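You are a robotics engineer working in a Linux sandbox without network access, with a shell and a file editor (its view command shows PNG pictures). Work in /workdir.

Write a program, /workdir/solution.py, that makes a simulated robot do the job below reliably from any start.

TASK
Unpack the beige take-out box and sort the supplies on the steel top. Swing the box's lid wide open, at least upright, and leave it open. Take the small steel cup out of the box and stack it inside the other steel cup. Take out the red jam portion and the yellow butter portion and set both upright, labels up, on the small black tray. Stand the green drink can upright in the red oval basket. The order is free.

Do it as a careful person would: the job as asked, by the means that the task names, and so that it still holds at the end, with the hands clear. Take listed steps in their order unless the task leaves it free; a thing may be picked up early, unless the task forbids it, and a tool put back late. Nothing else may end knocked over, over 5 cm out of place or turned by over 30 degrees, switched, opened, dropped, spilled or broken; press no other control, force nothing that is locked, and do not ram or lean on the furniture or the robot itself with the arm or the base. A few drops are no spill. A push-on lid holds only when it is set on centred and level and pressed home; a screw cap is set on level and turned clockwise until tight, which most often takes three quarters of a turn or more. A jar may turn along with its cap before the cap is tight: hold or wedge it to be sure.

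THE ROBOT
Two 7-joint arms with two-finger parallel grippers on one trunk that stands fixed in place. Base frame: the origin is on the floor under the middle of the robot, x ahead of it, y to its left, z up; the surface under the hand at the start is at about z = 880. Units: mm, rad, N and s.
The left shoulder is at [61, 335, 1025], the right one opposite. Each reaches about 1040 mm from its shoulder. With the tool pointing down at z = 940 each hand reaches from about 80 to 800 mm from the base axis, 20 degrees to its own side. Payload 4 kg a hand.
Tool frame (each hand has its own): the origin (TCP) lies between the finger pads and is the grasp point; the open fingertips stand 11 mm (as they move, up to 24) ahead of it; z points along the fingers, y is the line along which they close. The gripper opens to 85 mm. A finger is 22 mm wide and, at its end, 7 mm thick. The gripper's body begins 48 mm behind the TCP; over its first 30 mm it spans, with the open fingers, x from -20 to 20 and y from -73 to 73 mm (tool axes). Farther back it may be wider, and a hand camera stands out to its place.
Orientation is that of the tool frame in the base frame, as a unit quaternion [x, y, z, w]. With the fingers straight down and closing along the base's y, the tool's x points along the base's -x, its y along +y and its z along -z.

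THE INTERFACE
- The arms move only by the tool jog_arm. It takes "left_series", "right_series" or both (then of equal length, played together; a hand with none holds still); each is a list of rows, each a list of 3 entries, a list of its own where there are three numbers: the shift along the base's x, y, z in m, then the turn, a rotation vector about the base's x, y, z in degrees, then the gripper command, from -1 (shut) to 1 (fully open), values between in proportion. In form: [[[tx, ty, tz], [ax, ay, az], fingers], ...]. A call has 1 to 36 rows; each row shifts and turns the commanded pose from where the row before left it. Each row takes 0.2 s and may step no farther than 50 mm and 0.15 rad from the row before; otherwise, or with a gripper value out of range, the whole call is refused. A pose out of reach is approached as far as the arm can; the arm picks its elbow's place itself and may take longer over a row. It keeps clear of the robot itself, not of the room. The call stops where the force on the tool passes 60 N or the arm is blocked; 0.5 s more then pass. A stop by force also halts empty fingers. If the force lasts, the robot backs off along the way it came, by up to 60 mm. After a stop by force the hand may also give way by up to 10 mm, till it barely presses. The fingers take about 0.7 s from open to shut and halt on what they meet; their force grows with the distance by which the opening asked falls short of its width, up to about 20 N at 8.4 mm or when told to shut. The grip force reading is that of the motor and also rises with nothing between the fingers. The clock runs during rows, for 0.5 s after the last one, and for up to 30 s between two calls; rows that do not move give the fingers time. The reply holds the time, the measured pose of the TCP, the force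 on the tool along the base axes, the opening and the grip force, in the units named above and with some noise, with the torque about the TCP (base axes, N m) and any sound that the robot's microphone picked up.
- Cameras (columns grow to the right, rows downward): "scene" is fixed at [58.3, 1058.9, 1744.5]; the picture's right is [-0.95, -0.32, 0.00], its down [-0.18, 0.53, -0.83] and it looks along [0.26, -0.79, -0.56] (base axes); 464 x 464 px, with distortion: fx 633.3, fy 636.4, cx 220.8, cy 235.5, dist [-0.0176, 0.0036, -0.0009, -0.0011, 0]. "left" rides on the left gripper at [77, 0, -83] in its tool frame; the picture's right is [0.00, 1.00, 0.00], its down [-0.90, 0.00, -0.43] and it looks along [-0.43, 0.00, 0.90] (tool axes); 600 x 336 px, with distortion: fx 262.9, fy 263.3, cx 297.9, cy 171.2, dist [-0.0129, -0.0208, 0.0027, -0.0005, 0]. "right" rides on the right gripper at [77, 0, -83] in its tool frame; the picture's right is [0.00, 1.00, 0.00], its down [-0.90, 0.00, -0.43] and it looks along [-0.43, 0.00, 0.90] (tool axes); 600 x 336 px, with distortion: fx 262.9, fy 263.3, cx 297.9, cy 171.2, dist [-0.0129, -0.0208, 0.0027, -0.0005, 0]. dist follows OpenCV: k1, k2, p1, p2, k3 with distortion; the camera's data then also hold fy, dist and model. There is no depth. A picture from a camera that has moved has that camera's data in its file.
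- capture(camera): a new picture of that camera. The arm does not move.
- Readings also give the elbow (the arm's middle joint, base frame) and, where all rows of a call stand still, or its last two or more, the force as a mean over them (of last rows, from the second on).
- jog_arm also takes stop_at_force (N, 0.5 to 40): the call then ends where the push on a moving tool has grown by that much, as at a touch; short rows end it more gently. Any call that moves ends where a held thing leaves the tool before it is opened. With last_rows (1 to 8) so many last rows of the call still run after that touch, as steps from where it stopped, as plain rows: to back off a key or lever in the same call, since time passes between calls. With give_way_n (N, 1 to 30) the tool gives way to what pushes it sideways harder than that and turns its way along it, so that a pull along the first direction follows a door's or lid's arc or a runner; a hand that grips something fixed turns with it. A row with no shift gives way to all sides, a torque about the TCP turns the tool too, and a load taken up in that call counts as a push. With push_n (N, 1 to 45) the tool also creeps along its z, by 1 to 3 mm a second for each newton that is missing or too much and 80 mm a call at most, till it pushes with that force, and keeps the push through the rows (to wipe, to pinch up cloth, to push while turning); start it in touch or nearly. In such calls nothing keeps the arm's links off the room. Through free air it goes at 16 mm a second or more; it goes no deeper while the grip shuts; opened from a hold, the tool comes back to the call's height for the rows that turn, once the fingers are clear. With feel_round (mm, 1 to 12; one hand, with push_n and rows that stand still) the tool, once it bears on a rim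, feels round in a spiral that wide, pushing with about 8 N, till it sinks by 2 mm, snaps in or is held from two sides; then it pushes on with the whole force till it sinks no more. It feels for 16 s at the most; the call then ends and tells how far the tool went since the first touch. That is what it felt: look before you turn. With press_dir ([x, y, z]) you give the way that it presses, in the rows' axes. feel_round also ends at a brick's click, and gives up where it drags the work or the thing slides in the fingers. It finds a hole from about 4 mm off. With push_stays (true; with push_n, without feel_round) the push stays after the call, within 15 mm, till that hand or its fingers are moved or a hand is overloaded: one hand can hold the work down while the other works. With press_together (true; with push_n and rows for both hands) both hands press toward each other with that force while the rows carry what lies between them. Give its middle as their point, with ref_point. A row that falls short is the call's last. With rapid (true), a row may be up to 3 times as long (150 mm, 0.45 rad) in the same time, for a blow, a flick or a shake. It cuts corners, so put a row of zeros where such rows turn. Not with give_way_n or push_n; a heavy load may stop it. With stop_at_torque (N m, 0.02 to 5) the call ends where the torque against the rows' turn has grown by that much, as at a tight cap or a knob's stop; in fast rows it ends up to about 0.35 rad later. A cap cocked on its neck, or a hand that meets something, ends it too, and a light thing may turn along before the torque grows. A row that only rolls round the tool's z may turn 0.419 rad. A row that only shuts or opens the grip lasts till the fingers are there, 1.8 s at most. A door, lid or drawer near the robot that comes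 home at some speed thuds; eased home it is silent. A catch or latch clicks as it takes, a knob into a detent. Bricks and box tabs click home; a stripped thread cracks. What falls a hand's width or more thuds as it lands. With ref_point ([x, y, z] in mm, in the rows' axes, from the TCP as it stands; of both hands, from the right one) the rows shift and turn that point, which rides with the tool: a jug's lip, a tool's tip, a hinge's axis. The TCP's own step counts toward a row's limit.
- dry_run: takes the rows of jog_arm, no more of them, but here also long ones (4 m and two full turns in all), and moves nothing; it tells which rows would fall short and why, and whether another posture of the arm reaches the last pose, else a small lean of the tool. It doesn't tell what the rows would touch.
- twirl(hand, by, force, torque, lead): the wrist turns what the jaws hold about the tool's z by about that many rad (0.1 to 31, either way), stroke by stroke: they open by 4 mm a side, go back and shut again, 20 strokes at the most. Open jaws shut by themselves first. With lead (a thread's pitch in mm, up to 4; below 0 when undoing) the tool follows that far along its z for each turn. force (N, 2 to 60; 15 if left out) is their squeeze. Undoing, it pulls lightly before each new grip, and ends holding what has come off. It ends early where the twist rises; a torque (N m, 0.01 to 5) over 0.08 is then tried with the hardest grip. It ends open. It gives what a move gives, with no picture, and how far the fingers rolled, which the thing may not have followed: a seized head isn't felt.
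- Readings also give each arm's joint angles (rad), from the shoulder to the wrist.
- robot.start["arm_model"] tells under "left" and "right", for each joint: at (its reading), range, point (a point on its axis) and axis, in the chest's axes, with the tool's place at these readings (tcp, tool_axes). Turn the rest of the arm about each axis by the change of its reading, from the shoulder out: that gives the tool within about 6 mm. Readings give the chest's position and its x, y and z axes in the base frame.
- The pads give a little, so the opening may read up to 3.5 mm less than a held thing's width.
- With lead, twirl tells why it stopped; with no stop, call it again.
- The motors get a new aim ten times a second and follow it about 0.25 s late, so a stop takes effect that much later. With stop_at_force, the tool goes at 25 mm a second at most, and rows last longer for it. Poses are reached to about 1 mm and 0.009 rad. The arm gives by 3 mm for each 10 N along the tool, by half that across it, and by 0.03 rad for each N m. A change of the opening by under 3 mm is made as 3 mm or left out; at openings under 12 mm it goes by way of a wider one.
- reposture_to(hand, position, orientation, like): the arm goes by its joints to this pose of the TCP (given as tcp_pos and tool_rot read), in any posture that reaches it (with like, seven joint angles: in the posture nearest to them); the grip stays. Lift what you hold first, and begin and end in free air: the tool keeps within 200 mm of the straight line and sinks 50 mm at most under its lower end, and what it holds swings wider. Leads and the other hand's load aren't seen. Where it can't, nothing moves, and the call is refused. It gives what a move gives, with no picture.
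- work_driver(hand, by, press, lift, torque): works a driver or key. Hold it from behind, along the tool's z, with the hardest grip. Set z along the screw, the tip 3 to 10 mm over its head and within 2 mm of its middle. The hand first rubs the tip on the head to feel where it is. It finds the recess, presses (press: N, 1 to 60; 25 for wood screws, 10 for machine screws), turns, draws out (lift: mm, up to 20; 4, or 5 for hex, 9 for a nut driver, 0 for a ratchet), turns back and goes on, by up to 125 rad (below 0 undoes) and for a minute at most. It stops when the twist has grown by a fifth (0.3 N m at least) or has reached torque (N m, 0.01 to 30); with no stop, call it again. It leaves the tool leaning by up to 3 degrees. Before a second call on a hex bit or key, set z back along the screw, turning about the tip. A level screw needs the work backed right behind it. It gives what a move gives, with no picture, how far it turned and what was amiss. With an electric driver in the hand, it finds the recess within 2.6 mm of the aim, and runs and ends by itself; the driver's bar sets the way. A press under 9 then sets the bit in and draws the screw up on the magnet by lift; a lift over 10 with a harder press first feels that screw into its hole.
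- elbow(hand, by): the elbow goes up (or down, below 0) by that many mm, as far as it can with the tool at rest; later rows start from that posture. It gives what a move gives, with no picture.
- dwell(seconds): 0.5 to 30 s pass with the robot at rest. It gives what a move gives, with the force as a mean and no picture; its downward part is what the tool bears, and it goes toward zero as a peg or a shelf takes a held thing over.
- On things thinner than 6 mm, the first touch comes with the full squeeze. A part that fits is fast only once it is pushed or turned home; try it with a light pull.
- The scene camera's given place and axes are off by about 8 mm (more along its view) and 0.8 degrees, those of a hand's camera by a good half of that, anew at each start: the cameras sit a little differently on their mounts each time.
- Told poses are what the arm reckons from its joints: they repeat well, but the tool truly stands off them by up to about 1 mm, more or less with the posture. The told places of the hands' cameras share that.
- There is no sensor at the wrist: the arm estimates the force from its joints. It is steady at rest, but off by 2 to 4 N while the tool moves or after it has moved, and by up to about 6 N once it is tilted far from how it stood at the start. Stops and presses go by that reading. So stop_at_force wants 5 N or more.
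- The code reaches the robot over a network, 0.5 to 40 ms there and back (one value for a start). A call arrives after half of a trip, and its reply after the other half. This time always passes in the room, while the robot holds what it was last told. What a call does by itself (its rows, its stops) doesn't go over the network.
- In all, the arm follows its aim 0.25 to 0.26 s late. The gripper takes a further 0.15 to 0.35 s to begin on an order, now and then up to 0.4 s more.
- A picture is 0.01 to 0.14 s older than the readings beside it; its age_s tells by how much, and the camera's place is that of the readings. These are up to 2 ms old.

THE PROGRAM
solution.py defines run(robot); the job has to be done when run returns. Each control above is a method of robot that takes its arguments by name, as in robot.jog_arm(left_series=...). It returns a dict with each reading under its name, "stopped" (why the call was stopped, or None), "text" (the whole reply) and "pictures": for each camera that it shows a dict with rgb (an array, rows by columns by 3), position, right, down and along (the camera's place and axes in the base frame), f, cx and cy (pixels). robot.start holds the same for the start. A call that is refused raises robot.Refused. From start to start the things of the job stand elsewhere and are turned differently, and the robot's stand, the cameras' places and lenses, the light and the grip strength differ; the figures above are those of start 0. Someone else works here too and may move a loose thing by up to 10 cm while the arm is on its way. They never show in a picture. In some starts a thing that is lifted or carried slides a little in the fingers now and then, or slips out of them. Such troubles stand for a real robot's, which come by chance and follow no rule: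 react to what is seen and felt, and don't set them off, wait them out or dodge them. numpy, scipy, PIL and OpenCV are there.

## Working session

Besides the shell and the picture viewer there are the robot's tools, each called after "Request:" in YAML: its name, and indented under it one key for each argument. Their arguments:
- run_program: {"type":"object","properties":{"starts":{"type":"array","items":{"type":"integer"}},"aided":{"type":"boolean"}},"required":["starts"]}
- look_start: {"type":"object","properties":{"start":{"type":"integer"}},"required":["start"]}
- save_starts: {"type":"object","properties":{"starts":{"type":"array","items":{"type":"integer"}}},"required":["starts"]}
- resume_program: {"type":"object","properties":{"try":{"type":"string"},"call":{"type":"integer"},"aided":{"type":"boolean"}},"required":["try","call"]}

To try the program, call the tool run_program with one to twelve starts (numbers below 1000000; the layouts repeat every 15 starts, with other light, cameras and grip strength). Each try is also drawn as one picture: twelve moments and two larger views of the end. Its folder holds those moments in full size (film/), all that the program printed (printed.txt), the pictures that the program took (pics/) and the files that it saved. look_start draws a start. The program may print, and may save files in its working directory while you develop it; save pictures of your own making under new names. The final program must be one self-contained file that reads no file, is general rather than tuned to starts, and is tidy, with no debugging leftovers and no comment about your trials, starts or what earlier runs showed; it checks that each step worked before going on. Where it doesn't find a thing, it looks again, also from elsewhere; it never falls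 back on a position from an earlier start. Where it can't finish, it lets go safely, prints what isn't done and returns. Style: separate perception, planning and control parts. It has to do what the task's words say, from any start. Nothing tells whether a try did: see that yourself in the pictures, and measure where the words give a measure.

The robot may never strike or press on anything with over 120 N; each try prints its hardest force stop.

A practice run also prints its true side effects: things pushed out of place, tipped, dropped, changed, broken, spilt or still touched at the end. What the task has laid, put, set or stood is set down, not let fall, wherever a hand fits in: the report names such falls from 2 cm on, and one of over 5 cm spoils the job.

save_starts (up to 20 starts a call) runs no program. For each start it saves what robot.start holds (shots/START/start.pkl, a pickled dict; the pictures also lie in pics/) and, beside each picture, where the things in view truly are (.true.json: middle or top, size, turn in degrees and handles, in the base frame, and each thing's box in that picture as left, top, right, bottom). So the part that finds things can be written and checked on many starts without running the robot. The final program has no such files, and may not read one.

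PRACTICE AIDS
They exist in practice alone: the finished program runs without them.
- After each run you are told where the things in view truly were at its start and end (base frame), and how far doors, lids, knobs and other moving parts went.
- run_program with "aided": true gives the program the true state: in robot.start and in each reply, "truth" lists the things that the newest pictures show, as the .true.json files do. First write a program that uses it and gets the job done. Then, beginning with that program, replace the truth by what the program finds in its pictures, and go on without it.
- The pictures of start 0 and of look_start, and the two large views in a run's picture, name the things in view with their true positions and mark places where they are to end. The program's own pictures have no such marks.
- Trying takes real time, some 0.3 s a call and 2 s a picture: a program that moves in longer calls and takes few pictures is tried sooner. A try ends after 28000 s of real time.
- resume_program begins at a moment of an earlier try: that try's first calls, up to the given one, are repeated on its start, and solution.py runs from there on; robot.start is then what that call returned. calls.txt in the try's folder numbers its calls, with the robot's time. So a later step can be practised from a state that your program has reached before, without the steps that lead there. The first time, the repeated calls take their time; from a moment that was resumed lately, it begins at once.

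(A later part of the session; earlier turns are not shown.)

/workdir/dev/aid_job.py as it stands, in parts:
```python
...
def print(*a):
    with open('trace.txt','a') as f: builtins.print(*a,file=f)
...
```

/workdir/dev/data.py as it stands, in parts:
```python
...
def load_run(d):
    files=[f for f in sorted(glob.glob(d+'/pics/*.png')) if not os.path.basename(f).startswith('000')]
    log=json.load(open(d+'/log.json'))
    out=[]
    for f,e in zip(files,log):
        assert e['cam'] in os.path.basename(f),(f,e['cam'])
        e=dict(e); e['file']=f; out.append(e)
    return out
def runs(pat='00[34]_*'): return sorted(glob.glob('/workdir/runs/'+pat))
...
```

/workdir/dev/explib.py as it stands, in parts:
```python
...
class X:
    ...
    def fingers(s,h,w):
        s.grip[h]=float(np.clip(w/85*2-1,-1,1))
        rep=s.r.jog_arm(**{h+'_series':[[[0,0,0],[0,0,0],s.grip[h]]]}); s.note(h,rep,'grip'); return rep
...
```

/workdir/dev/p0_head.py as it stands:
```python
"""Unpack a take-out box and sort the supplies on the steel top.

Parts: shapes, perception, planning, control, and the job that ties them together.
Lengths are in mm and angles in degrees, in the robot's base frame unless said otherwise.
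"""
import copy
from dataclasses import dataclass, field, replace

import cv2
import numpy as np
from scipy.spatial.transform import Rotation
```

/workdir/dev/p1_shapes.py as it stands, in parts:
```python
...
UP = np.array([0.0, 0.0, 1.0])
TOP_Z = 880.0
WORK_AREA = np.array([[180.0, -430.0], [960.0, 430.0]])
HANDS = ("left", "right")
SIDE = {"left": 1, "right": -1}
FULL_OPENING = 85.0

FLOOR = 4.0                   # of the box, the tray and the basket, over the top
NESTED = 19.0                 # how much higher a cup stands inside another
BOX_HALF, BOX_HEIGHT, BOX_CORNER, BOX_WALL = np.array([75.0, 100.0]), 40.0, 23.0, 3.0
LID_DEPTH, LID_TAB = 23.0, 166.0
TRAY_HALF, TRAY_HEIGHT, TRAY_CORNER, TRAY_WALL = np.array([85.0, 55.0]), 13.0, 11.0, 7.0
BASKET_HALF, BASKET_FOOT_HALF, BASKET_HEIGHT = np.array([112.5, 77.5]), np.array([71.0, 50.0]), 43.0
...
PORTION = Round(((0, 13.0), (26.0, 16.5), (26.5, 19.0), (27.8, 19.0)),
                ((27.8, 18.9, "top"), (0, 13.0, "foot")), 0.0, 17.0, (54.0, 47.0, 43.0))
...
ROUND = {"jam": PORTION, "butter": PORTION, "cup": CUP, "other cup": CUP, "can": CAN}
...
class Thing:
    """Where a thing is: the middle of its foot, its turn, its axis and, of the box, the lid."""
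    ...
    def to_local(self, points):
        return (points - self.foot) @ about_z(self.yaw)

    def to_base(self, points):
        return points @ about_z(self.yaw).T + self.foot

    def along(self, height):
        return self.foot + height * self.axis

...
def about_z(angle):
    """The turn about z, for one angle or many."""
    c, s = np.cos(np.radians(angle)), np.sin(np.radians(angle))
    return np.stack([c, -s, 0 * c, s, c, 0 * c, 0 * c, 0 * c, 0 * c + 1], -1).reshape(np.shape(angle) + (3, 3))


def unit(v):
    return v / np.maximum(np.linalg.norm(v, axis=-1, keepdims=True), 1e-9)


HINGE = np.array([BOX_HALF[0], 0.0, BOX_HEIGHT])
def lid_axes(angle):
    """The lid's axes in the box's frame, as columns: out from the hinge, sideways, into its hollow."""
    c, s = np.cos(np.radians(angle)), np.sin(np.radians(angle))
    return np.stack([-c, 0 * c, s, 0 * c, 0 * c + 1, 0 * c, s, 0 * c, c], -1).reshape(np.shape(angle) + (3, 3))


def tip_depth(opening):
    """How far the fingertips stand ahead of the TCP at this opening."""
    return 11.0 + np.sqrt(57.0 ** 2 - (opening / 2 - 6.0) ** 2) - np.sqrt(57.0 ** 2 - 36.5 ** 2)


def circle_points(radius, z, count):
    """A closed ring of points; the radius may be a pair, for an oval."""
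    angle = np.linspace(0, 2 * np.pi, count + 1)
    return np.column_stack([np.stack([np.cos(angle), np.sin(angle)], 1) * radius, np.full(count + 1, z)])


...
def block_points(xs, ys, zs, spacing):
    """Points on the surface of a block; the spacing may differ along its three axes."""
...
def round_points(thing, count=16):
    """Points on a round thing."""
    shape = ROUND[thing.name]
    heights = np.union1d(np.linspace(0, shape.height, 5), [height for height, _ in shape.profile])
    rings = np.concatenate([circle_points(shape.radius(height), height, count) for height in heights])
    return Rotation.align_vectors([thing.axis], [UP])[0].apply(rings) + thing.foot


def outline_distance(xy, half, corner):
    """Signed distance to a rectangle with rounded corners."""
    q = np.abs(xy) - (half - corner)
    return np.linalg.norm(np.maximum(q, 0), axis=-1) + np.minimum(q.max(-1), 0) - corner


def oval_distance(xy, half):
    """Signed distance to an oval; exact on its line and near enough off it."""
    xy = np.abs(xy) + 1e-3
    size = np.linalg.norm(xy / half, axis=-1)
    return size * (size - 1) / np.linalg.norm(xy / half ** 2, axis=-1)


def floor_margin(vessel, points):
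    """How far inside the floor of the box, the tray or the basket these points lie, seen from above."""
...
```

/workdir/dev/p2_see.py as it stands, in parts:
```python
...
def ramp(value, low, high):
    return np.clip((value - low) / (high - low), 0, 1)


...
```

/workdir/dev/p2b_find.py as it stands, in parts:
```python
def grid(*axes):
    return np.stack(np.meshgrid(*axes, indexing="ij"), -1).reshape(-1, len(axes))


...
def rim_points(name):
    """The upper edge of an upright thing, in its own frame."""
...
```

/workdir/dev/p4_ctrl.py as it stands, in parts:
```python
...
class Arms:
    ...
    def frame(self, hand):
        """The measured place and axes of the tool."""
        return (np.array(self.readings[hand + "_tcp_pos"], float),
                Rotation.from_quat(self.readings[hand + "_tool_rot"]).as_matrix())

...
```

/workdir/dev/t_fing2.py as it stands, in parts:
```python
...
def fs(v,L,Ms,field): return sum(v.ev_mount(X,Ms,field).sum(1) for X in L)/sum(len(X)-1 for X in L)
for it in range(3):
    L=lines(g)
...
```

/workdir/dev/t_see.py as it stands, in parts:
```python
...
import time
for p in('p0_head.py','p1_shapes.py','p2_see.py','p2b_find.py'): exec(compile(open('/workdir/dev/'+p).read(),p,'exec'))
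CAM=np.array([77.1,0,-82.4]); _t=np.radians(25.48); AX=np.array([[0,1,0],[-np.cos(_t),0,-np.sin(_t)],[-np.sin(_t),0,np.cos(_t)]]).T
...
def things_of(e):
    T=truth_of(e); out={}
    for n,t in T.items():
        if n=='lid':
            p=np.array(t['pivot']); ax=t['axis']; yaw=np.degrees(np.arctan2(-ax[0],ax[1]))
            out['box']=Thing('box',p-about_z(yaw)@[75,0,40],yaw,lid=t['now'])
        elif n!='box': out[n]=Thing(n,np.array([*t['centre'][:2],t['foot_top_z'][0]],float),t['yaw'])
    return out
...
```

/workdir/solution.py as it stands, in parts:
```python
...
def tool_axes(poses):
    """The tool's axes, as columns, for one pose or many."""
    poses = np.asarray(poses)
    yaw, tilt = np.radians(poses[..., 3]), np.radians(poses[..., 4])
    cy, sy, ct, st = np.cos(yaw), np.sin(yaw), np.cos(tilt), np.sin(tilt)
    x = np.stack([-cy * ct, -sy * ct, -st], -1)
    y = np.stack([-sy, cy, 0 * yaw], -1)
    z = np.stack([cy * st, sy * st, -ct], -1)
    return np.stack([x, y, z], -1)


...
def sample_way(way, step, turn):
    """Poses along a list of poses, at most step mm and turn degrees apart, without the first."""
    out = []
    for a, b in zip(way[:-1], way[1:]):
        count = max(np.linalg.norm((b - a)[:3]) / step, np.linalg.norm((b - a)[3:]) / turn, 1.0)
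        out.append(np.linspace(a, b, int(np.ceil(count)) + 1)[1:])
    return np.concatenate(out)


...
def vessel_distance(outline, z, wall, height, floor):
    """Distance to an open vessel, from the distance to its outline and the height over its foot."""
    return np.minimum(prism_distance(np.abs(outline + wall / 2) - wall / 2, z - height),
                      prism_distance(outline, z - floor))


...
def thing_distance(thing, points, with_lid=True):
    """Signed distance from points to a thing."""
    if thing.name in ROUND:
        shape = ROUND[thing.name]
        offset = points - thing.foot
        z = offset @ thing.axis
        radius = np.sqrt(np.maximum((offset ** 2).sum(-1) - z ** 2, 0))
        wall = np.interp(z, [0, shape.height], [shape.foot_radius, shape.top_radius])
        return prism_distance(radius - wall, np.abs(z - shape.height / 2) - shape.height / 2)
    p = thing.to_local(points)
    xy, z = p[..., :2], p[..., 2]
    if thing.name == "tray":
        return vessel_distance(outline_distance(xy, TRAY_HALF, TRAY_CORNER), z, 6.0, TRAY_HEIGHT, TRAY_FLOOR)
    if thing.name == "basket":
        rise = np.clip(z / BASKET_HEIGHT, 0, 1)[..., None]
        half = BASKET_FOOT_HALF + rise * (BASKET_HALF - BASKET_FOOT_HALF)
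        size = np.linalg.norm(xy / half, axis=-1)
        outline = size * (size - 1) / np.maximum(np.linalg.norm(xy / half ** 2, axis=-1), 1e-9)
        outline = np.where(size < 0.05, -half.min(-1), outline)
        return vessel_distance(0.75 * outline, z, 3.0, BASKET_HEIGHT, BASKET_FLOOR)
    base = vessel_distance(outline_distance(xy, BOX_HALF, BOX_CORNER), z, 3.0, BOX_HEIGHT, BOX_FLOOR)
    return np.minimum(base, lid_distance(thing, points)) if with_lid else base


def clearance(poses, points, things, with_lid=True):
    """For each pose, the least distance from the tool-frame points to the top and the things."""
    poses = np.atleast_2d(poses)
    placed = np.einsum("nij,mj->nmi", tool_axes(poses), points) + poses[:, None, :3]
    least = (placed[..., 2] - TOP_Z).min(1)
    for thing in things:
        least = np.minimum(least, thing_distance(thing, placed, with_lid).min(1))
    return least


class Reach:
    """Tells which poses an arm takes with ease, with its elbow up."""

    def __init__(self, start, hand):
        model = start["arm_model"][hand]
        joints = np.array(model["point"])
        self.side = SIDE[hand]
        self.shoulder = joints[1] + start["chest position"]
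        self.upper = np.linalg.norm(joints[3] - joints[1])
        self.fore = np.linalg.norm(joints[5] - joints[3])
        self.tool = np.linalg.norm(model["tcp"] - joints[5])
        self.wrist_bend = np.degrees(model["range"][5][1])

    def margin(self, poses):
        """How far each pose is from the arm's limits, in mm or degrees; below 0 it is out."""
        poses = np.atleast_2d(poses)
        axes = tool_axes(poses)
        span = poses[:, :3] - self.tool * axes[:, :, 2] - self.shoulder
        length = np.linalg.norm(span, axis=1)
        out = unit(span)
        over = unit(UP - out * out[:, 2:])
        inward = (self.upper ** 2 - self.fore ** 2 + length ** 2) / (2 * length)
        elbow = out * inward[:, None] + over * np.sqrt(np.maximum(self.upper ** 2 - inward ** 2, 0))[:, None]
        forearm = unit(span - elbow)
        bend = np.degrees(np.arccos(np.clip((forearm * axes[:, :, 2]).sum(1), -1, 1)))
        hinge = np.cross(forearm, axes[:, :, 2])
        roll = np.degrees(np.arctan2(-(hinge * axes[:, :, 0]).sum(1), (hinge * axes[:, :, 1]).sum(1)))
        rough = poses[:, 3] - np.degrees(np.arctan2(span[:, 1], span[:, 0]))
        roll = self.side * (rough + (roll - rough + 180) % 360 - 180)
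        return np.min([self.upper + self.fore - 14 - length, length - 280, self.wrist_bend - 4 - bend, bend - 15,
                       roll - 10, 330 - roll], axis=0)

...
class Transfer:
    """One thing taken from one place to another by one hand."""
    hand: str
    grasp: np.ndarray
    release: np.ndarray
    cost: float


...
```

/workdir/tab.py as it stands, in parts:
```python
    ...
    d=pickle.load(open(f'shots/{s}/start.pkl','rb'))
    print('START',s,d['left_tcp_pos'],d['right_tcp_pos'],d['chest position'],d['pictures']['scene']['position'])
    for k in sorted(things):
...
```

```bash
cd /workdir/dev && cat > p3_plan.py <<'E'
# ======================================================================================
# Planning
# ======================================================================================
# A pose is [x, y, z, yaw, tilt]. At yaw 0 and tilt 0 the fingers point down and close along y;
# tilt swings them about their closing line, away from the camera's side. Yaw is not wrapped,
# so that a straight line between two poses never runs the wrist through its stop.

FAR_ENOUGH = 30.0             # more room than this counts as this much
SIDE_LIMIT = 450.0            # the hands keep off the furniture to the left and right


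def make_pose(position, yaw, tilt):
    return np.array([*position, yaw, tilt], float)


def tool_axes(poses):
    """The tool's axes, as columns, for one pose or many."""
    poses = np.asarray(poses)
    yaw, tilt = np.radians(poses[..., 3]), np.radians(poses[..., 4])
    cy, sy, ct, st = np.cos(yaw), np.sin(yaw), np.cos(tilt), np.sin(tilt)
    x = np.stack([-cy * ct, -sy * ct, -st], -1)
    y = np.stack([-sy, cy, 0 * yaw], -1)
    z = np.stack([cy * st, sy * st, -ct], -1)
    return np.stack([x, y, z], -1)


def shifted(poses, shift):
    poses = np.array(poses, float)
    poses[..., :3] += shift
    return poses


def backed(poses, distance):
    return shifted(poses, -distance * tool_axes(poses)[..., 2])


def in_hand(thing, position, axes):
    """The thing in the tool's frame, centred between the fingers."""
    axis = unit(thing.axis @ axes * [1, 0, 1])
    middle = (thing.middle - position) @ axes * [1, 0, 1]
    return Thing(thing.name, middle - ROUND[thing.name].height / 2 * axis, axis=axis)


def carried(held, position, axes):
    """A held thing in the base frame."""
    return Thing(held.name, position + axes @ held.foot, axis=axes @ held.axis)


def sample_way(way, step, turn):
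    """Poses along a list of poses, at most step mm and turn degrees apart, without the first."""
    out = []
    for a, b in zip(way[:-1], way[1:]):
        count = max(np.linalg.norm((b - a)[:3]) / step, np.linalg.norm((b - a)[3:]) / turn, 1.0)
        out.append(np.linspace(a, b, int(np.ceil(count)) + 1)[1:])
    return np.concatenate(out)


def hand_points(opening, held=None):
    """Points on the hand and on what it holds, in the tool frame."""
    inner, tip = opening / 2, tip_depth(opening)
    finger = np.concatenate([
        block_points((-11, 11), (inner, inner + 7.3), (tip - 37, tip), (3.7, 3.7, 9.5)),
        block_points((-7, 7), (inner + 10.5, inner + 10.5), (tip - 9, tip - 9), 3.5),
        block_points((-7, 7), (inner + 10.5, inner + 14), (tip - 44, tip - 14), (3.5, 3.5, 10)),
        block_points((-19, 19), (inner, min(inner + 32, 73)), (tip - 58, tip - 44), 13),
        block_points((-20, 20), (0, 73), (-90, -50), 25)])
    body = [circle_points(48, z, 10) for z in range(-85, -330, -40)]
    cameras = [block_points((45, 105), (-25, 25), (-120, -72), 25), block_points((40, 100), (-48, 48), (-195, -145), 32)]
    load = [] if held is None else [round_points(held)]
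    return np.unique(np.concatenate([finger, finger * [1, -1, 1], *body, *cameras, *load]), axis=0)


def prism_distance(across, along):
    return np.hypot(np.maximum(across, 0), np.maximum(along, 0)) + np.minimum(np.maximum(across, along), 0)


def vessel_distance(outline, z, wall, height):
    """Distance to an open vessel, from the distance to its outline and the height over its foot."""
    return np.minimum(prism_distance(np.abs(outline + wall / 2) - wall / 2, z - height), prism_distance(outline, z - FLOOR))


def lid_distance(box, points):
    p = (box.to_local(points) - HINGE) @ lid_axes(box.lid)
    shell = prism_distance(outline_distance(p[..., :2] - [BOX_HALF[0], 0], BOX_HALF, BOX_CORNER),
                           np.abs(p[..., 2] - LID_DEPTH / 2) - LID_DEPTH / 2)
    tab = prism_distance(outline_distance(p[..., :2] - [LID_TAB - 10, 0], np.array([10.0, 22.0]), 1.0),
                         np.abs(p[..., 2] - 2) - 2)
    return np.minimum(shell, tab)


def thing_distance(thing, points, with_lid=True):
    """Signed distance from points to a thing."""
    if thing.name in ROUND:
        shape = ROUND[thing.name]
        offset = points - thing.foot
        z = offset @ thing.axis
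        radius = np.sqrt(np.maximum((offset ** 2).sum(-1) - z ** 2, 0))
        wall = np.maximum(shape.radius(z), np.interp(z, *zip(shape.profile[0], shape.profile[-1])))
        return prism_distance(radius - wall, np.abs(z - shape.height / 2) - shape.height / 2)
    p = thing.to_local(points)
    xy, z = p[..., :2], p[..., 2]
    if thing.name == "tray":
        return vessel_distance(outline_distance(xy, TRAY_HALF, TRAY_CORNER), z, TRAY_WALL, TRAY_HEIGHT)
    if thing.name == "basket":
        half = BASKET_FOOT_HALF + ramp(z, 0, BASKET_HEIGHT)[..., None] * (BASKET_HALF - BASKET_FOOT_HALF)
        return vessel_distance(0.75 * oval_distance(xy, half), z, 3.0, BASKET_HEIGHT)
    base = vessel_distance(outline_distance(xy, BOX_HALF, BOX_CORNER), z, BOX_WALL, BOX_HEIGHT)
    return np.minimum(base, lid_distance(thing, points)) if with_lid else base


def bounds(thing):
    """The low and high corners of a block that holds the thing."""
    if thing.name in ROUND:
        points = round_points(thing, 8)
    else:
        points = rim_points(thing.name)
        if thing.name == "box":
            lid = block_points((0, LID_TAB), (-BOX_HALF[1], BOX_HALF[1]), (0, LID_DEPTH), 999)
            points = np.vstack([points, lid @ lid_axes(thing.lid).T + HINGE])
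        points = thing.to_base(np.vstack([points, np.zeros(3)]))
    return points.min(0), points.max(0)


def clearance(poses, points, things, with_lid=True):
    """For each pose, the least distance from the tool-frame points to the top and the things."""
    poses = np.atleast_2d(poses)
    placed = points @ np.swapaxes(tool_axes(poses), 1, 2) + poses[:, None, :3]
    aside = np.maximum(SIDE_LIMIT - np.abs(placed[..., 1]), placed[..., 2] - (TOP_Z + 250))
    least = np.minimum(np.minimum(placed[..., 2] - TOP_Z, aside).min(1), FAR_ENOUGH)
    owner, placed = np.repeat(np.arange(len(poses)), len(points)), placed.reshape(-1, 3)
    for thing in things:
        low, high = bounds(thing)
        near = np.flatnonzero(placed[:, 2] < high[2] + FAR_ENOUGH)
        near = near[((placed[near] > low - FAR_ENOUGH) & (placed[near] < high + FAR_ENOUGH)).all(1)]
        np.minimum.at(least, owner[near], thing_distance(thing, placed[near], with_lid))
    return least


class Reach:
    """Tells which poses an arm takes with ease, with its elbow up."""

    def __init__(self, start, hand):
        model = start["arm_model"][hand]
        joints = np.array(model["point"])
        self.hand, self.side = hand, SIDE[hand]
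        self.shoulder = joints[1] + start["chest position"]
        self.upper = np.linalg.norm(joints[3] - joints[1])
        self.fore = np.linalg.norm(joints[5] - joints[3])
        self.tool = np.linalg.norm(model["tcp"] - joints[5])
        self.wrist_bend = np.degrees(model["range"][5][1])
        self.yaws = self.side * np.arange(-30.0, 271.0, 10.0)
        self.refused = []

    def margin(self, poses):
        """How far each pose is from the arm's limits, in mm or degrees; below 0 it is out."""
        poses = np.atleast_2d(poses)
        axes = tool_axes(poses)
        span = poses[:, :3] - self.tool * axes[:, :, 2] - self.shoulder
        length = np.linalg.norm(span, axis=1)
        out = unit(span)
        over = unit(UP - out * out[:, 2:])
        inward = (self.upper ** 2 - self.fore ** 2 + length ** 2) / (2 * length)
        elbow = out * inward[:, None] + over * np.sqrt(np.maximum(self.upper ** 2 - inward ** 2, 0))[:, None]
        forearm = unit(span - elbow)
        bend = np.degrees(np.arccos(np.clip((forearm * axes[:, :, 2]).sum(1), -1, 1)))
        hinge = np.cross(forearm, axes[:, :, 2])
        roll = np.degrees(np.arctan2(-(hinge * axes[:, :, 0]).sum(1), (hinge * axes[:, :, 1]).sum(1)))
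        rough = poses[:, 3] - np.degrees(np.arctan2(span[:, 1], span[:, 0]))
        roll = self.side * (rough + (roll - rough + 180) % 360 - 180)
        unlike = [np.linalg.norm((poses - pose) / [4, 4, 4, 1.5, 0.7], axis=1) - 10 for pose in self.refused]
        return np.min([self.upper + self.fore - 14 - length, length - 280, self.wrist_bend - 4 - bend, bend - 15,
                       roll - 10, 330 - roll, *unlike], axis=0)


@dataclass
class Transfer:
    """One thing taken from one place to another by one hand."""
    hand: str
    opening: float
    grasp: np.ndarray
    release: np.ndarray
    cost: float


def shortfall(value, wanted):
    return np.maximum(wanted - value, 0)


def stand_off(name, gap):
    """How far back from its hold the hand is when the fingertips are this gap short of the thing."""
    return ROUND[name].grip_below_top + ROUND[name].grip_overlap + gap


def pose_costs(reach, name, poses, opening, obstacles):
    """How awkward it is to get to each of these holds with open fingers, and to rise from it."""
    stages = [poses, backed(poses, 14.0), backed(poses, stand_off(name, 40.0)), shifted(poses, 55 * UP)]
    margin = np.min([reach.margin(stage) for stage in stages + [backed(poses, stand_off(name, 70.0))]], axis=0)
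    cost, points = np.full(len(poses), np.inf), hand_points(opening)
    room = np.where(margin > 0, FAR_ENOUGH, 0.0)
    for stage in stages:
        ok = room > 0.6
        if ok.any():
            room[ok] = np.minimum(room[ok], clearance(stage[ok], points, obstacles))
    cost[room > 0.6] = (1.5 * shortfall(room, 7) ** 2 + 0.3 * shortfall(room, 25))[room > 0.6]
    gap = (opening - ROUND[name].width) / 2
    return cost + 0.5 * shortfall(margin, 20) + 1.5 * shortfall(gap, 8) ** 2 + 0.3 * shortfall(gap, 9)


def grasp_poses(reach, thing, aside, shallower):
    """Poses that hold the thing, with the pads off its middle by aside and less deep by shallower."""
    shape = ROUND[thing.name]
    poses = grid([0], [0], [0], reach.yaws, np.arange(-40.0, 41.0, 5.0))
    offset = [-aside, 0, tip_depth(shape.width) - shape.grip_overlap + shallower]
    return shifted(poses, thing.along(shape.height - shape.grip_below_top) - tool_axes(poses) @ offset)


def release_poses(reach, held, goal):
    """Poses in which the held thing stands upright on the goal."""
    poses = grid([0], [0], [0], reach.yaws, [np.degrees(np.arctan2(-held.axis[0], -held.axis[2]))])
    return shifted(poses, goal - tool_axes(poses) @ held.foot)


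def plan_release(reach, held, goal, obstacles, yaw):
    """The easiest way to set the held thing on the goal, as (cost, pose, opening); it prefers this yaw."""
    poses, plans = release_poses(reach, held, goal), []
    for opening in ROUND[held.name].openings:
        cost = pose_costs(reach, held.name, poses, opening, obstacles) + 0.05 * np.abs(poses[:, 3] - yaw)
        plans.append((cost.min(), poses[cost.argmin()], opening))
        if cost.min() < 25:
            break
    return min(plans, key=lambda plan: plan[0])


def plan_transfer(reaches, thing, goal, pick_obstacles, place_obstacles, current=None):
    """The easiest way to take the thing to the goal, or None. It prefers the current plan."""
    shape, best = ROUND[thing.name], None
    grips = [(opening, aside, shallower) for shallower in (0.0, 7.0) for aside in (0.0, 5.0, -5.0)
             for opening in shape.openings]
    for opening, aside, shallower in grips:
        least = 4 * abs(aside) + 3 * shallower
        for reach in reaches.values():
            if best and best.cost < least + 12 + 1.5 * shortfall((opening - shape.width) / 2, 8) ** 2:
                continue
            poses = grasp_poses(reach, thing, aside, shallower)
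            yaw, tilt = poses[:, 3:].T
            costs = (pose_costs(reach, thing.name, poses, opening, pick_obstacles) + least + 0.4 * np.abs(tilt)
                     + 0.01 * tilt ** 2 + 0.02 * np.abs(yaw) + 0.02 * (400 - reach.side * (thing.foot[1] + goal[1])))
            if current and current.hand == reach.hand:
                change = np.abs(poses[:, 3:] - current.grasp[3:]) @ [0.05, 0.2]
                costs += np.minimum(change, 6) + 4 * (change > 0) + 3 * (opening != current.opening)
            elif current:
                costs += 25
            for each in np.unique(tilt):
                index = np.where(tilt == each, costs, np.inf).argmin()
                if tilt[index] != each or costs[index] >= (best.cost if best else np.inf):
                    continue
                held = in_hand(thing, poses[index, :3], tool_axes(poses[index]))
                cost, release, _ = plan_release(reach, held, goal, place_obstacles, yaw[index])
                if costs[index] + cost < (best.cost if best else np.inf):
                    best = Transfer(reach.hand, opening, poses[index], release, costs[index] + cost)
    return best


def tray_spot(tray, occupants):
    """A place for a portion on the tray, off the rim and off what is there."""
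    spots = grid(np.arange(-50.0, 51.0, 5.0), np.arange(-20.0, 21.0, 5.0), [FLOOR])
    costs = np.abs(np.abs(spots[:, 0]) - 30) + 2 * np.abs(spots[:, 1])
    spots = tray.to_base(spots)
    for thing in occupants:
        costs = costs + 5 * shortfall(thing_distance(thing, spots + PORTION.height * UP), 40)
    return spots[(costs - 0.01 * spots[:, 0]).argmin()]


def rest_pose(hand):
    return make_pose((330.0, SIDE[hand] * 310.0, 1180.0), SIDE[hand] * 30.0, 0.0)


def plan_route(reach, start, end, points, obstacles, margin):
    """The lowest way from start to end that keeps the margin while it crosses, or None."""
    def at(pose, z):
        return make_pose((pose[0], pose[1], max(z, pose[2])), *pose[3:])

    def drawn_in(pose, distance):
        return shifted(pose, distance * unit((reach.shoulder - pose[:3]) * [1, 1, 0]))

    best, best_score = None, -np.inf
    low, high = sorted([start[2], end[2]])
    for z in np.unique([*(low + np.array([0, 8, 16, 24, 32, 40, 50, 60, 75, 90, 130, 170, 220])), high, high + 60]):
        a, b = at(start, z), at(end, z)
        middles = [[], [drawn_in((a + b) / 2, 80)]] + [[drawn_in(a, d), drawn_in(b, d)] for d in (100, 180, 260)]
        for middle in middles:
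            way = [start, a, *middle, b, end]
            spare = reach.margin(sample_way(way, 30.0, 10.0)).min() + 6
            if 5 * spare < best_score:
                continue
            crossing = sample_way([a, a, *middle, b], 8.0, 5.0)
            score = min(clearance(crossing, points, obstacles).min() - margin, 0) + 5 * min(spare, 0)
            if score == 0:
                return way[1:]
            if score > best_score:
                best, best_score = way[1:], score
    return best if best_score > 3 - margin else None


def peek_pose(pose, target):
    """The pose, shifted on the level till the camera's picture just begins at the target's edge."""
    axes = tool_axes(pose)
    rim = (target.to_base(rim_points(target.name)) - pose[:3]) @ axes - CAMERA_PLACE
    level = unit(axes[:, 0] * [1, 1, 0])
    x, z = level @ axes[:, 0], level @ axes[:, 2]
    slope = np.tan(np.radians(2.0))
    return shifted(pose, np.clip(((rim[:, 0] - slope * rim[:, 2]) / (x - slope * z)).max(), -70, 50) * level)


def plan_viewpoints(reaches, point, distance, obstacles):
    """Hands and poses that show the point from about this distance, the easiest first."""
    plans = []
    for reach in reaches.values():
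        poses = grid([0], [0], [0], reach.yaws[::2], np.arange(-10.0, 41.0, 10.0))
        poses = shifted(poses, point - tool_axes(poses) @ (CAMERA_PLACE + distance * unit(np.array([-0.3, 0, 1]))))
        margin, room = reach.margin(poses), clearance(poses, hand_points(FULL_OPENING), obstacles)
        costs = (0.05 * np.abs(poses[:, 3]) + 0.3 * np.abs(poses[:, 4]) + shortfall(margin, 20) + shortfall(room, 30)
                 - 0.05 * reach.side * point[1])
        plans += [(cost, reach.hand, pose) for cost, pose, ok in zip(costs, poses, (margin > 0) & (room > 15)) if ok]
    return [plan[1:] for plan in sorted(plans, key=lambda plan: plan[0])]


def lid_way(box, turn, tilt):
    """Poses that slip the shut fingers under the lid's front edge, push it back and draw away."""
    yaw = box.yaw + turn
    axes = tool_axes(make_pose(np.zeros(3), yaw, tilt))
    corner = tip_depth(0.0) * axes[:, 2] - 11.0 * axes[:, 0]

    def pose(angle, out, deep):
        return make_pose(box.to_base(HINGE + lid_axes(angle) @ [out, 0, deep]) - corner, yaw, tilt)

    def on_arc(angle):
        return pose(angle, np.interp(angle, [40, 55, 70, 85], [135, 125, 110, 100]),
                    np.interp(angle, [40, 55, 70, 85], [-5, 5, 20, 24]))

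    if box.lid < 50:
        entry = [pose(box.lid, 215, 0), pose(box.lid, 185, -22), pose(box.lid, 135, -22)]
    else:
        entry = [backed(on_arc(box.lid - 22), 50), on_arc(box.lid - 22)]
    arc = [on_arc(angle) for angle in np.linspace(min(box.lid + 12, LID_GOAL), LID_GOAL, 10)]
    return entry + arc + [shifted(backed(arc[-1], 70), about_z(box.yaw) @ [-50.0, 0, 0])]


def plan_lid(reaches, box, obstacles, hand_in_use=None):
    """The easiest hand and way to open the lid, or None."""
    plans = []
    for reach in reaches.values():
        for turn, tilt in grid([0, -10, 10, -20, 20], [50, 45, 55, 40]):
            way = lid_way(box, turn, tilt)
            spare = reach.margin(np.array(way)).min()
            room = clearance(np.array(way), hand_points(0.0), obstacles, with_lid=False).min()
            if spare > 0 and room > 2:
                cost = (abs(turn) + abs(tilt - 50) + shortfall(spare, 20) + 2 * shortfall(room, 15)
                        - 0.02 * reach.side * box.foot[1] - 10 * (reach.hand == hand_in_use))
                plans.append((cost, reach.hand, way))
    return min(plans, key=lambda plan: plan[0])[1:] if plans else None


E
python3 - <<'E'
s=open('/workdir/dev/p1_shapes.py').read()
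s=s.replace('FULL_OPENING = 85.0\n','FULL_OPENING = 85.0\nCAMERA_PLACE = np.array([77.0, 0.0, -83.0])\n').replace('LID_DEPTH, LID_TAB = 23.0, 166.0','LID_DEPTH, LID_TAB, LID_GOAL = 23.0, 166.0, 113.0').replace('[[180.0, -430.0], [960.0, 430.0]]','[[235.0, -400.0], [920.0, 400.0]]')
open('/workdir/dev/p1_shapes.py','w').write(s)
E
cat > t_plan.py <<'E'
from t_see import *
exec(compile(open('/workdir/dev/p3_plan.py').read(),'p3','exec'))
rng=np.random.default_rng(int(sys.argv[1]))
st=pickle.load(open('/workdir/shots/0/start.pkl','rb')); R={h:Reach(st,h) for h in HANDS}
out=[]
for d in runs()[int(sys.argv[1])::2]:
    T={}
    for e in load_run(d):
        T.update(things_of(e))
        if e['tag']=='lid2': break
    for k in range(5):
        W=dict(T); n=['jam','butter','cup','jam','butter'][k]; r=ROUND[n].width/2
        for _ in range(3000):
            an=rng.uniform(0,6.28); p=T[n].foot+rng.uniform(45,100)*np.array([np.cos(an),np.sin(an),0])
            if floor_margin(T['box'],p)>r+3 and all(np.linalg.norm((p-T[o].foot)[:2])>r+ROUND[o].width/2+3 for o in('jam','butter','cup') if o!=n): break
        else: continue
        W[n]=Thing(n,p); ob=[t for m,t in W.items() if m!=n]
        goal=W['other cup'].foot+NESTED*UP if n=='cup' else tray_spot(W['tray'],[])
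        t=time.time(); P=plan_transfer(R,W[n],goal,ob,[o for o in ob if n!='cup' or o.name!='other cup']); t=time.time()-t
        if P:
            h=in_hand(W[n],P.grasp[:3],tool_axes(P.grasp)); top=h.along(ROUND[n].height)
            print(d[-7:],n,np.round(T['box'].to_local(p)[:2]),P.hand,P.opening,P.grasp[3:],'top',np.round(top[[0,2]]),'room',clearance(P.grasp,hand_points(P.opening),ob).round(1),'cost',round(P.cost),f'{t:.1f}s',flush=True)
        else: print(d[-7:],n,np.round(T['box'].to_local(p)[:2]),'NONE',f'{t:.1f}s')
E
export OMP_NUM_THREADS=1 OPENBLAS_NUM_THREADS=1; (timeout 570 python3 t_plan.py 0 > /tmp/a0 2>&1 & timeout 570 python3 t_plan.py 1 > /tmp/a1 2>&1; wait); cat /tmp/a0 /tmp/a1 | awk '/NONE|Error|line/ || $(NF-1)>48'; cat /tmp/a0 /tmp/a1 | wc -l;  head -5 /tmp/a0
```

```text
_start0 jam [-46. -69.] NONE 6.0s
_start3 butter [48. 57.] left 47.0 [ 0. 25.] top [-0.  6.] room [2.4] cost 87 1.3s
start14 butter [-50.  56.] left 54.0 [90.  0.] top [0. 6.] room [1.7] cost 58 3.0s
_start3 jam [-46. -73.] NONE 2.1s
_start3 butter [46. 52.] left 54.0 [ 0. 25.] top [-0.  6.] room [4.1] cost 52 0.8s
_start5 jam [ 48. -73.] NONE 1.1s
_start5 butter [-47.  62.] left 43.0 [150.  -5.] top [-5.  6.] room [2.7] cost 124 2.4s
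_start5 butter [49. 62.] left 43.0 [20. 30.] top [-5. 13.] room [1.3] cost 176 1.1s
_start6 jam [ 48. -22.] left 54.0 [-10.  30.] top [ 0. 13.] room [4.5] cost 73 0.9s
_start6 butter [49. 72.] NONE 0.7s
_start6 butter [-49.  65.] left 54.0 [ 90. -20.] top [-0.  6.] room [1.2] cost 83 1.7s
start11 jam [-48. -62.] right 47.0 [-150.   -5.] top [-5.  6.] room [1.4] cost 116 2.2s
start11 butter [45. 58.] left 47.0 [ 0. 20.] top [-0.  6.] room [1.8] cost 93 1.4s
start13 jam [-49. -59.] left 54.0 [90.  0.] top [0. 6.] room [0.9] cost 75 4.4s
_start2 jam [ 50. -62.] right 43.0 [-20.  15.] top [-5.  6.] room [1.2] cost 145 1.6s
_start4 jam [ 50. -54.] left 47.0 [ 0. 20.] top [-0.  6.] room [4.6] cost 57 1.7s
_start4 jam [ 47. -73.] NONE 1.9s
_start7 butter [45. 55.] left 47.0 [ 0. 15.] top [-0.  6.] room [4.9] cost 53 1.2s
_start7 jam [ 45. -57.] right 47.0 [-0. 15.] top [-0.  6.] room [2.5] cost 80 2.0s
_start7 butter [-48.  71.] NONE 2.8s
80
_start0 jam [ 44. -54.] left 47.0 [0. 0.] top [0. 6.] room [5.2] cost 42 2.3s
_start0 butter [-50.  22.] left 54.0 [0. 0.] top [0. 6.] room [9.2] cost 15 0.7s
_start0 cup [-38.  25.] left 80.0 [10.  0.] top [0. 6.] room [14.7] cost 5 0.4s
_start0 jam [-46. -69.] NONE 6.0s
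_start0 butter [47. 41.] left 54.0 [10.  0.] top [0. 6.] room [7.6] cost 15 0.5s
```

```bash
cd /workdir/dev && python3 - <<'E'
s=open('p3_plan.py').read()
s=s.replace('''    poses = grid([0], [0], [0], reach.yaws, np.arange(-40.0, 41.0, 5.0))
''','''    yaws = np.union1d(reach.yaws, reach.yaws + 5) if aside else reach.yaws
    poses = grid([0], [0], [0], yaws, np.arange(-40.0, 41.0, 5.0))
''')
s=s.replace('''    grips = [(opening, aside, shallower) for shallower in (0.0, 7.0) for aside in (0.0, 5.0, -5.0)
             for opening in shape.openings]
    for opening, aside, shallower in grips:
        least = 4 * abs(aside) + 3 * shallower
''','''    for (aside, shallower), opening in itertools.product(GRIP_SHIFTS, shape.openings):
        shallower = min(shallower, shape.grip_overlap - 7)
        least = 0.8 * aside ** 2 + 3 * shallower
''')
s=s.replace('''SIDE_LIMIT = 450.0 ''','''GRIP_SHIFTS = ((0, 0), (0, 7), (5, 7), (-5, 7), (8, 10), (-8, 10))    # aside and shallower, for tight spots
SIDE_LIMIT = 450.0 ''')
open('p3_plan.py','w').write(s)
s=open('p0_head.py').read().replace('import copy\n','import copy\nimport itertools\n'); open('p0_head.py','w').write(s)
s=open('p1_shapes.py').read().replace('40.0, 23.0, 3.0','40.0, 23.0, 2.5'); open('p1_shapes.py','w').write(s)
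s=open('t_plan.py').read().replace("floor_margin(T['box'],p)>r+3 and","r+8>floor_margin(T['box'],p)>r+3.5 and (n=='cup' or (np.abs(T['box'].to_local(p)[:2])>[42,66]).all()) and").replace('uniform(45,100)','uniform(30,100)').replace("range(5)","range(3)").replace('3000','30000'); open('t_plan.py','w').write(s)
E
export OMP_NUM_THREADS=1 OPENBLAS_NUM_THREADS=1; (timeout 570 python3 t_plan.py 0 > /tmp/a0 2>&1 & timeout 570 python3 t_plan.py 1 > /tmp/a1 2>&1; wait); cat /tmp/a0 /tmp/a1 | grep -v cup; grep -h cup /tmp/a0 /tmp/a1 | awk '/NONE/ || $(NF-1)>40'
```

```text
_start0 jam [-45. -74.] left 54.0 [0. 0.] top [0. 6.] room [1.] cost 72 4.4s
_start0 butter [42. 73.] left 47.0 [50. 15.] top [-8. 16.] room [1.6] cost 170 7.1s
_start3 jam [-47. -74.] right 54.0 [-0.  0.] top [0. 6.] room [1.2] cost 76 2.0s
_start3 butter [-42.  71.] left 54.0 [130. -10.] top [-8. 16.] room [1.3] cost 156 3.1s
_start1 jam [ 48. -67.] right 54.0 [-35.   5.] top [-8. 16.] room [1.] cost 159 6.2s
_start1 butter [46. 70.] left 47.0 [45. 10.] top [-8. 16.] room [1.1] cost 173 5.6s
start12 jam [ 46. -74.] right 54.0 [-0. 15.] top [-0.  6.] room [0.9] cost 85 1.2s
start12 butter [44. 73.] right 43.0 [-125.  -25.] top [ 8. 16.] room [2.] cost 211 1.7s
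start14 jam [ 48. -73.] left 43.0 [135. -15.] top [ 8. 16.] room [0.6] cost 216 3.2s
start14 butter [-45.  71.] left 47.0 [135.  10.] top [-8. 16.] room [2.1] cost 162 5.4s
_start3 jam [ 46. -73.] NONE 1.3s
_start3 butter [-42.  71.] left 54.0 [130. -10.] top [-8. 16.] room [1.1] cost 162 2.9s
_start5 jam [ 48. -70.] right 43.0 [-40.  20.] top [-8. 16.] room [1.7] cost 205 1.5s
_start5 butter [49. 69.] right 47.0 [-145.  -25.] top [ 8. 16.] room [0.7] cost 200 1.4s
_start8 jam [ 46. -70.] right 47.0 [-45.  15.] top [-8. 16.] room [1.9] cost 166 3.8s
_start8 butter [-48.  74.] NONE 6.0s
start10 jam [ 47. -67.] right 47.0 [-40.  10.] top [-8. 16.] room [2.7] cost 153 6.9s
start10 butter [-43.  71.] left 54.0 [130.   0.] top [-8. 16.] room [1.3] cost 147 8.9s
_start6 jam [ 46. -74.] right 54.0 [-0. 25.] top [-0.  6.] room [1.2] cost 89 0.8s
_start6 butter [-46.  68.] left 54.0 [140. -10.] top [-8. 16.] room [0.7] cost 164 2.6s
start11 jam [ 50. -68.] left 47.0 [145. -25.] top [ 8. 16.] room [0.9] cost 204 1.3s
start11 butter [-50.  73.] left 54.0 [ 90. -10.] top [-0.  6.] room [1.8] cost 66 1.4s
start13 jam [-46. -75.] left 54.0 [0. 0.] top [0. 6.] room [1.9] cost 57 2.9s
start13 butter [-45.  74.] left 54.0 [180.   0.] top [0. 6.] room [1.3] cost 67 2.6s
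_start2 jam [ 42. -73.] left 47.0 [125. -25.] top [ 8. 16.] room [1.8] cost 182 2.8s
_start2 butter [48. 72.] right 43.0 [-135.  -20.] top [ 8. 16.] room [1.] cost 219 2.5s
_start4 jam [ 44. -73.] left 47.0 [130. -15.] top [ 8. 16.] room [1.2] cost 178 3.2s
_start4 butter [-49.  69.] left 54.0 [90.  0.] top [0. 6.] room [0.8] cost 73 3.0s
_start7 jam [-49. -69.] right 54.0 [-90.   0.] top [0. 6.] room [0.9] cost 78 2.4s
_start7 butter [-48.  75.] left 54.0 [0. 0.] top [0. 6.] room [1.5] cost 64 1.8s
_start9 jam [-44. -74.] right 54.0 [-0.  0.] top [0. 6.] room [1.3] cost 65 3.1s
_start9 butter [46. 69.] left 47.0 [45. 15.] top [-8. 16.] room [1.6] cost 171 6.6s
```

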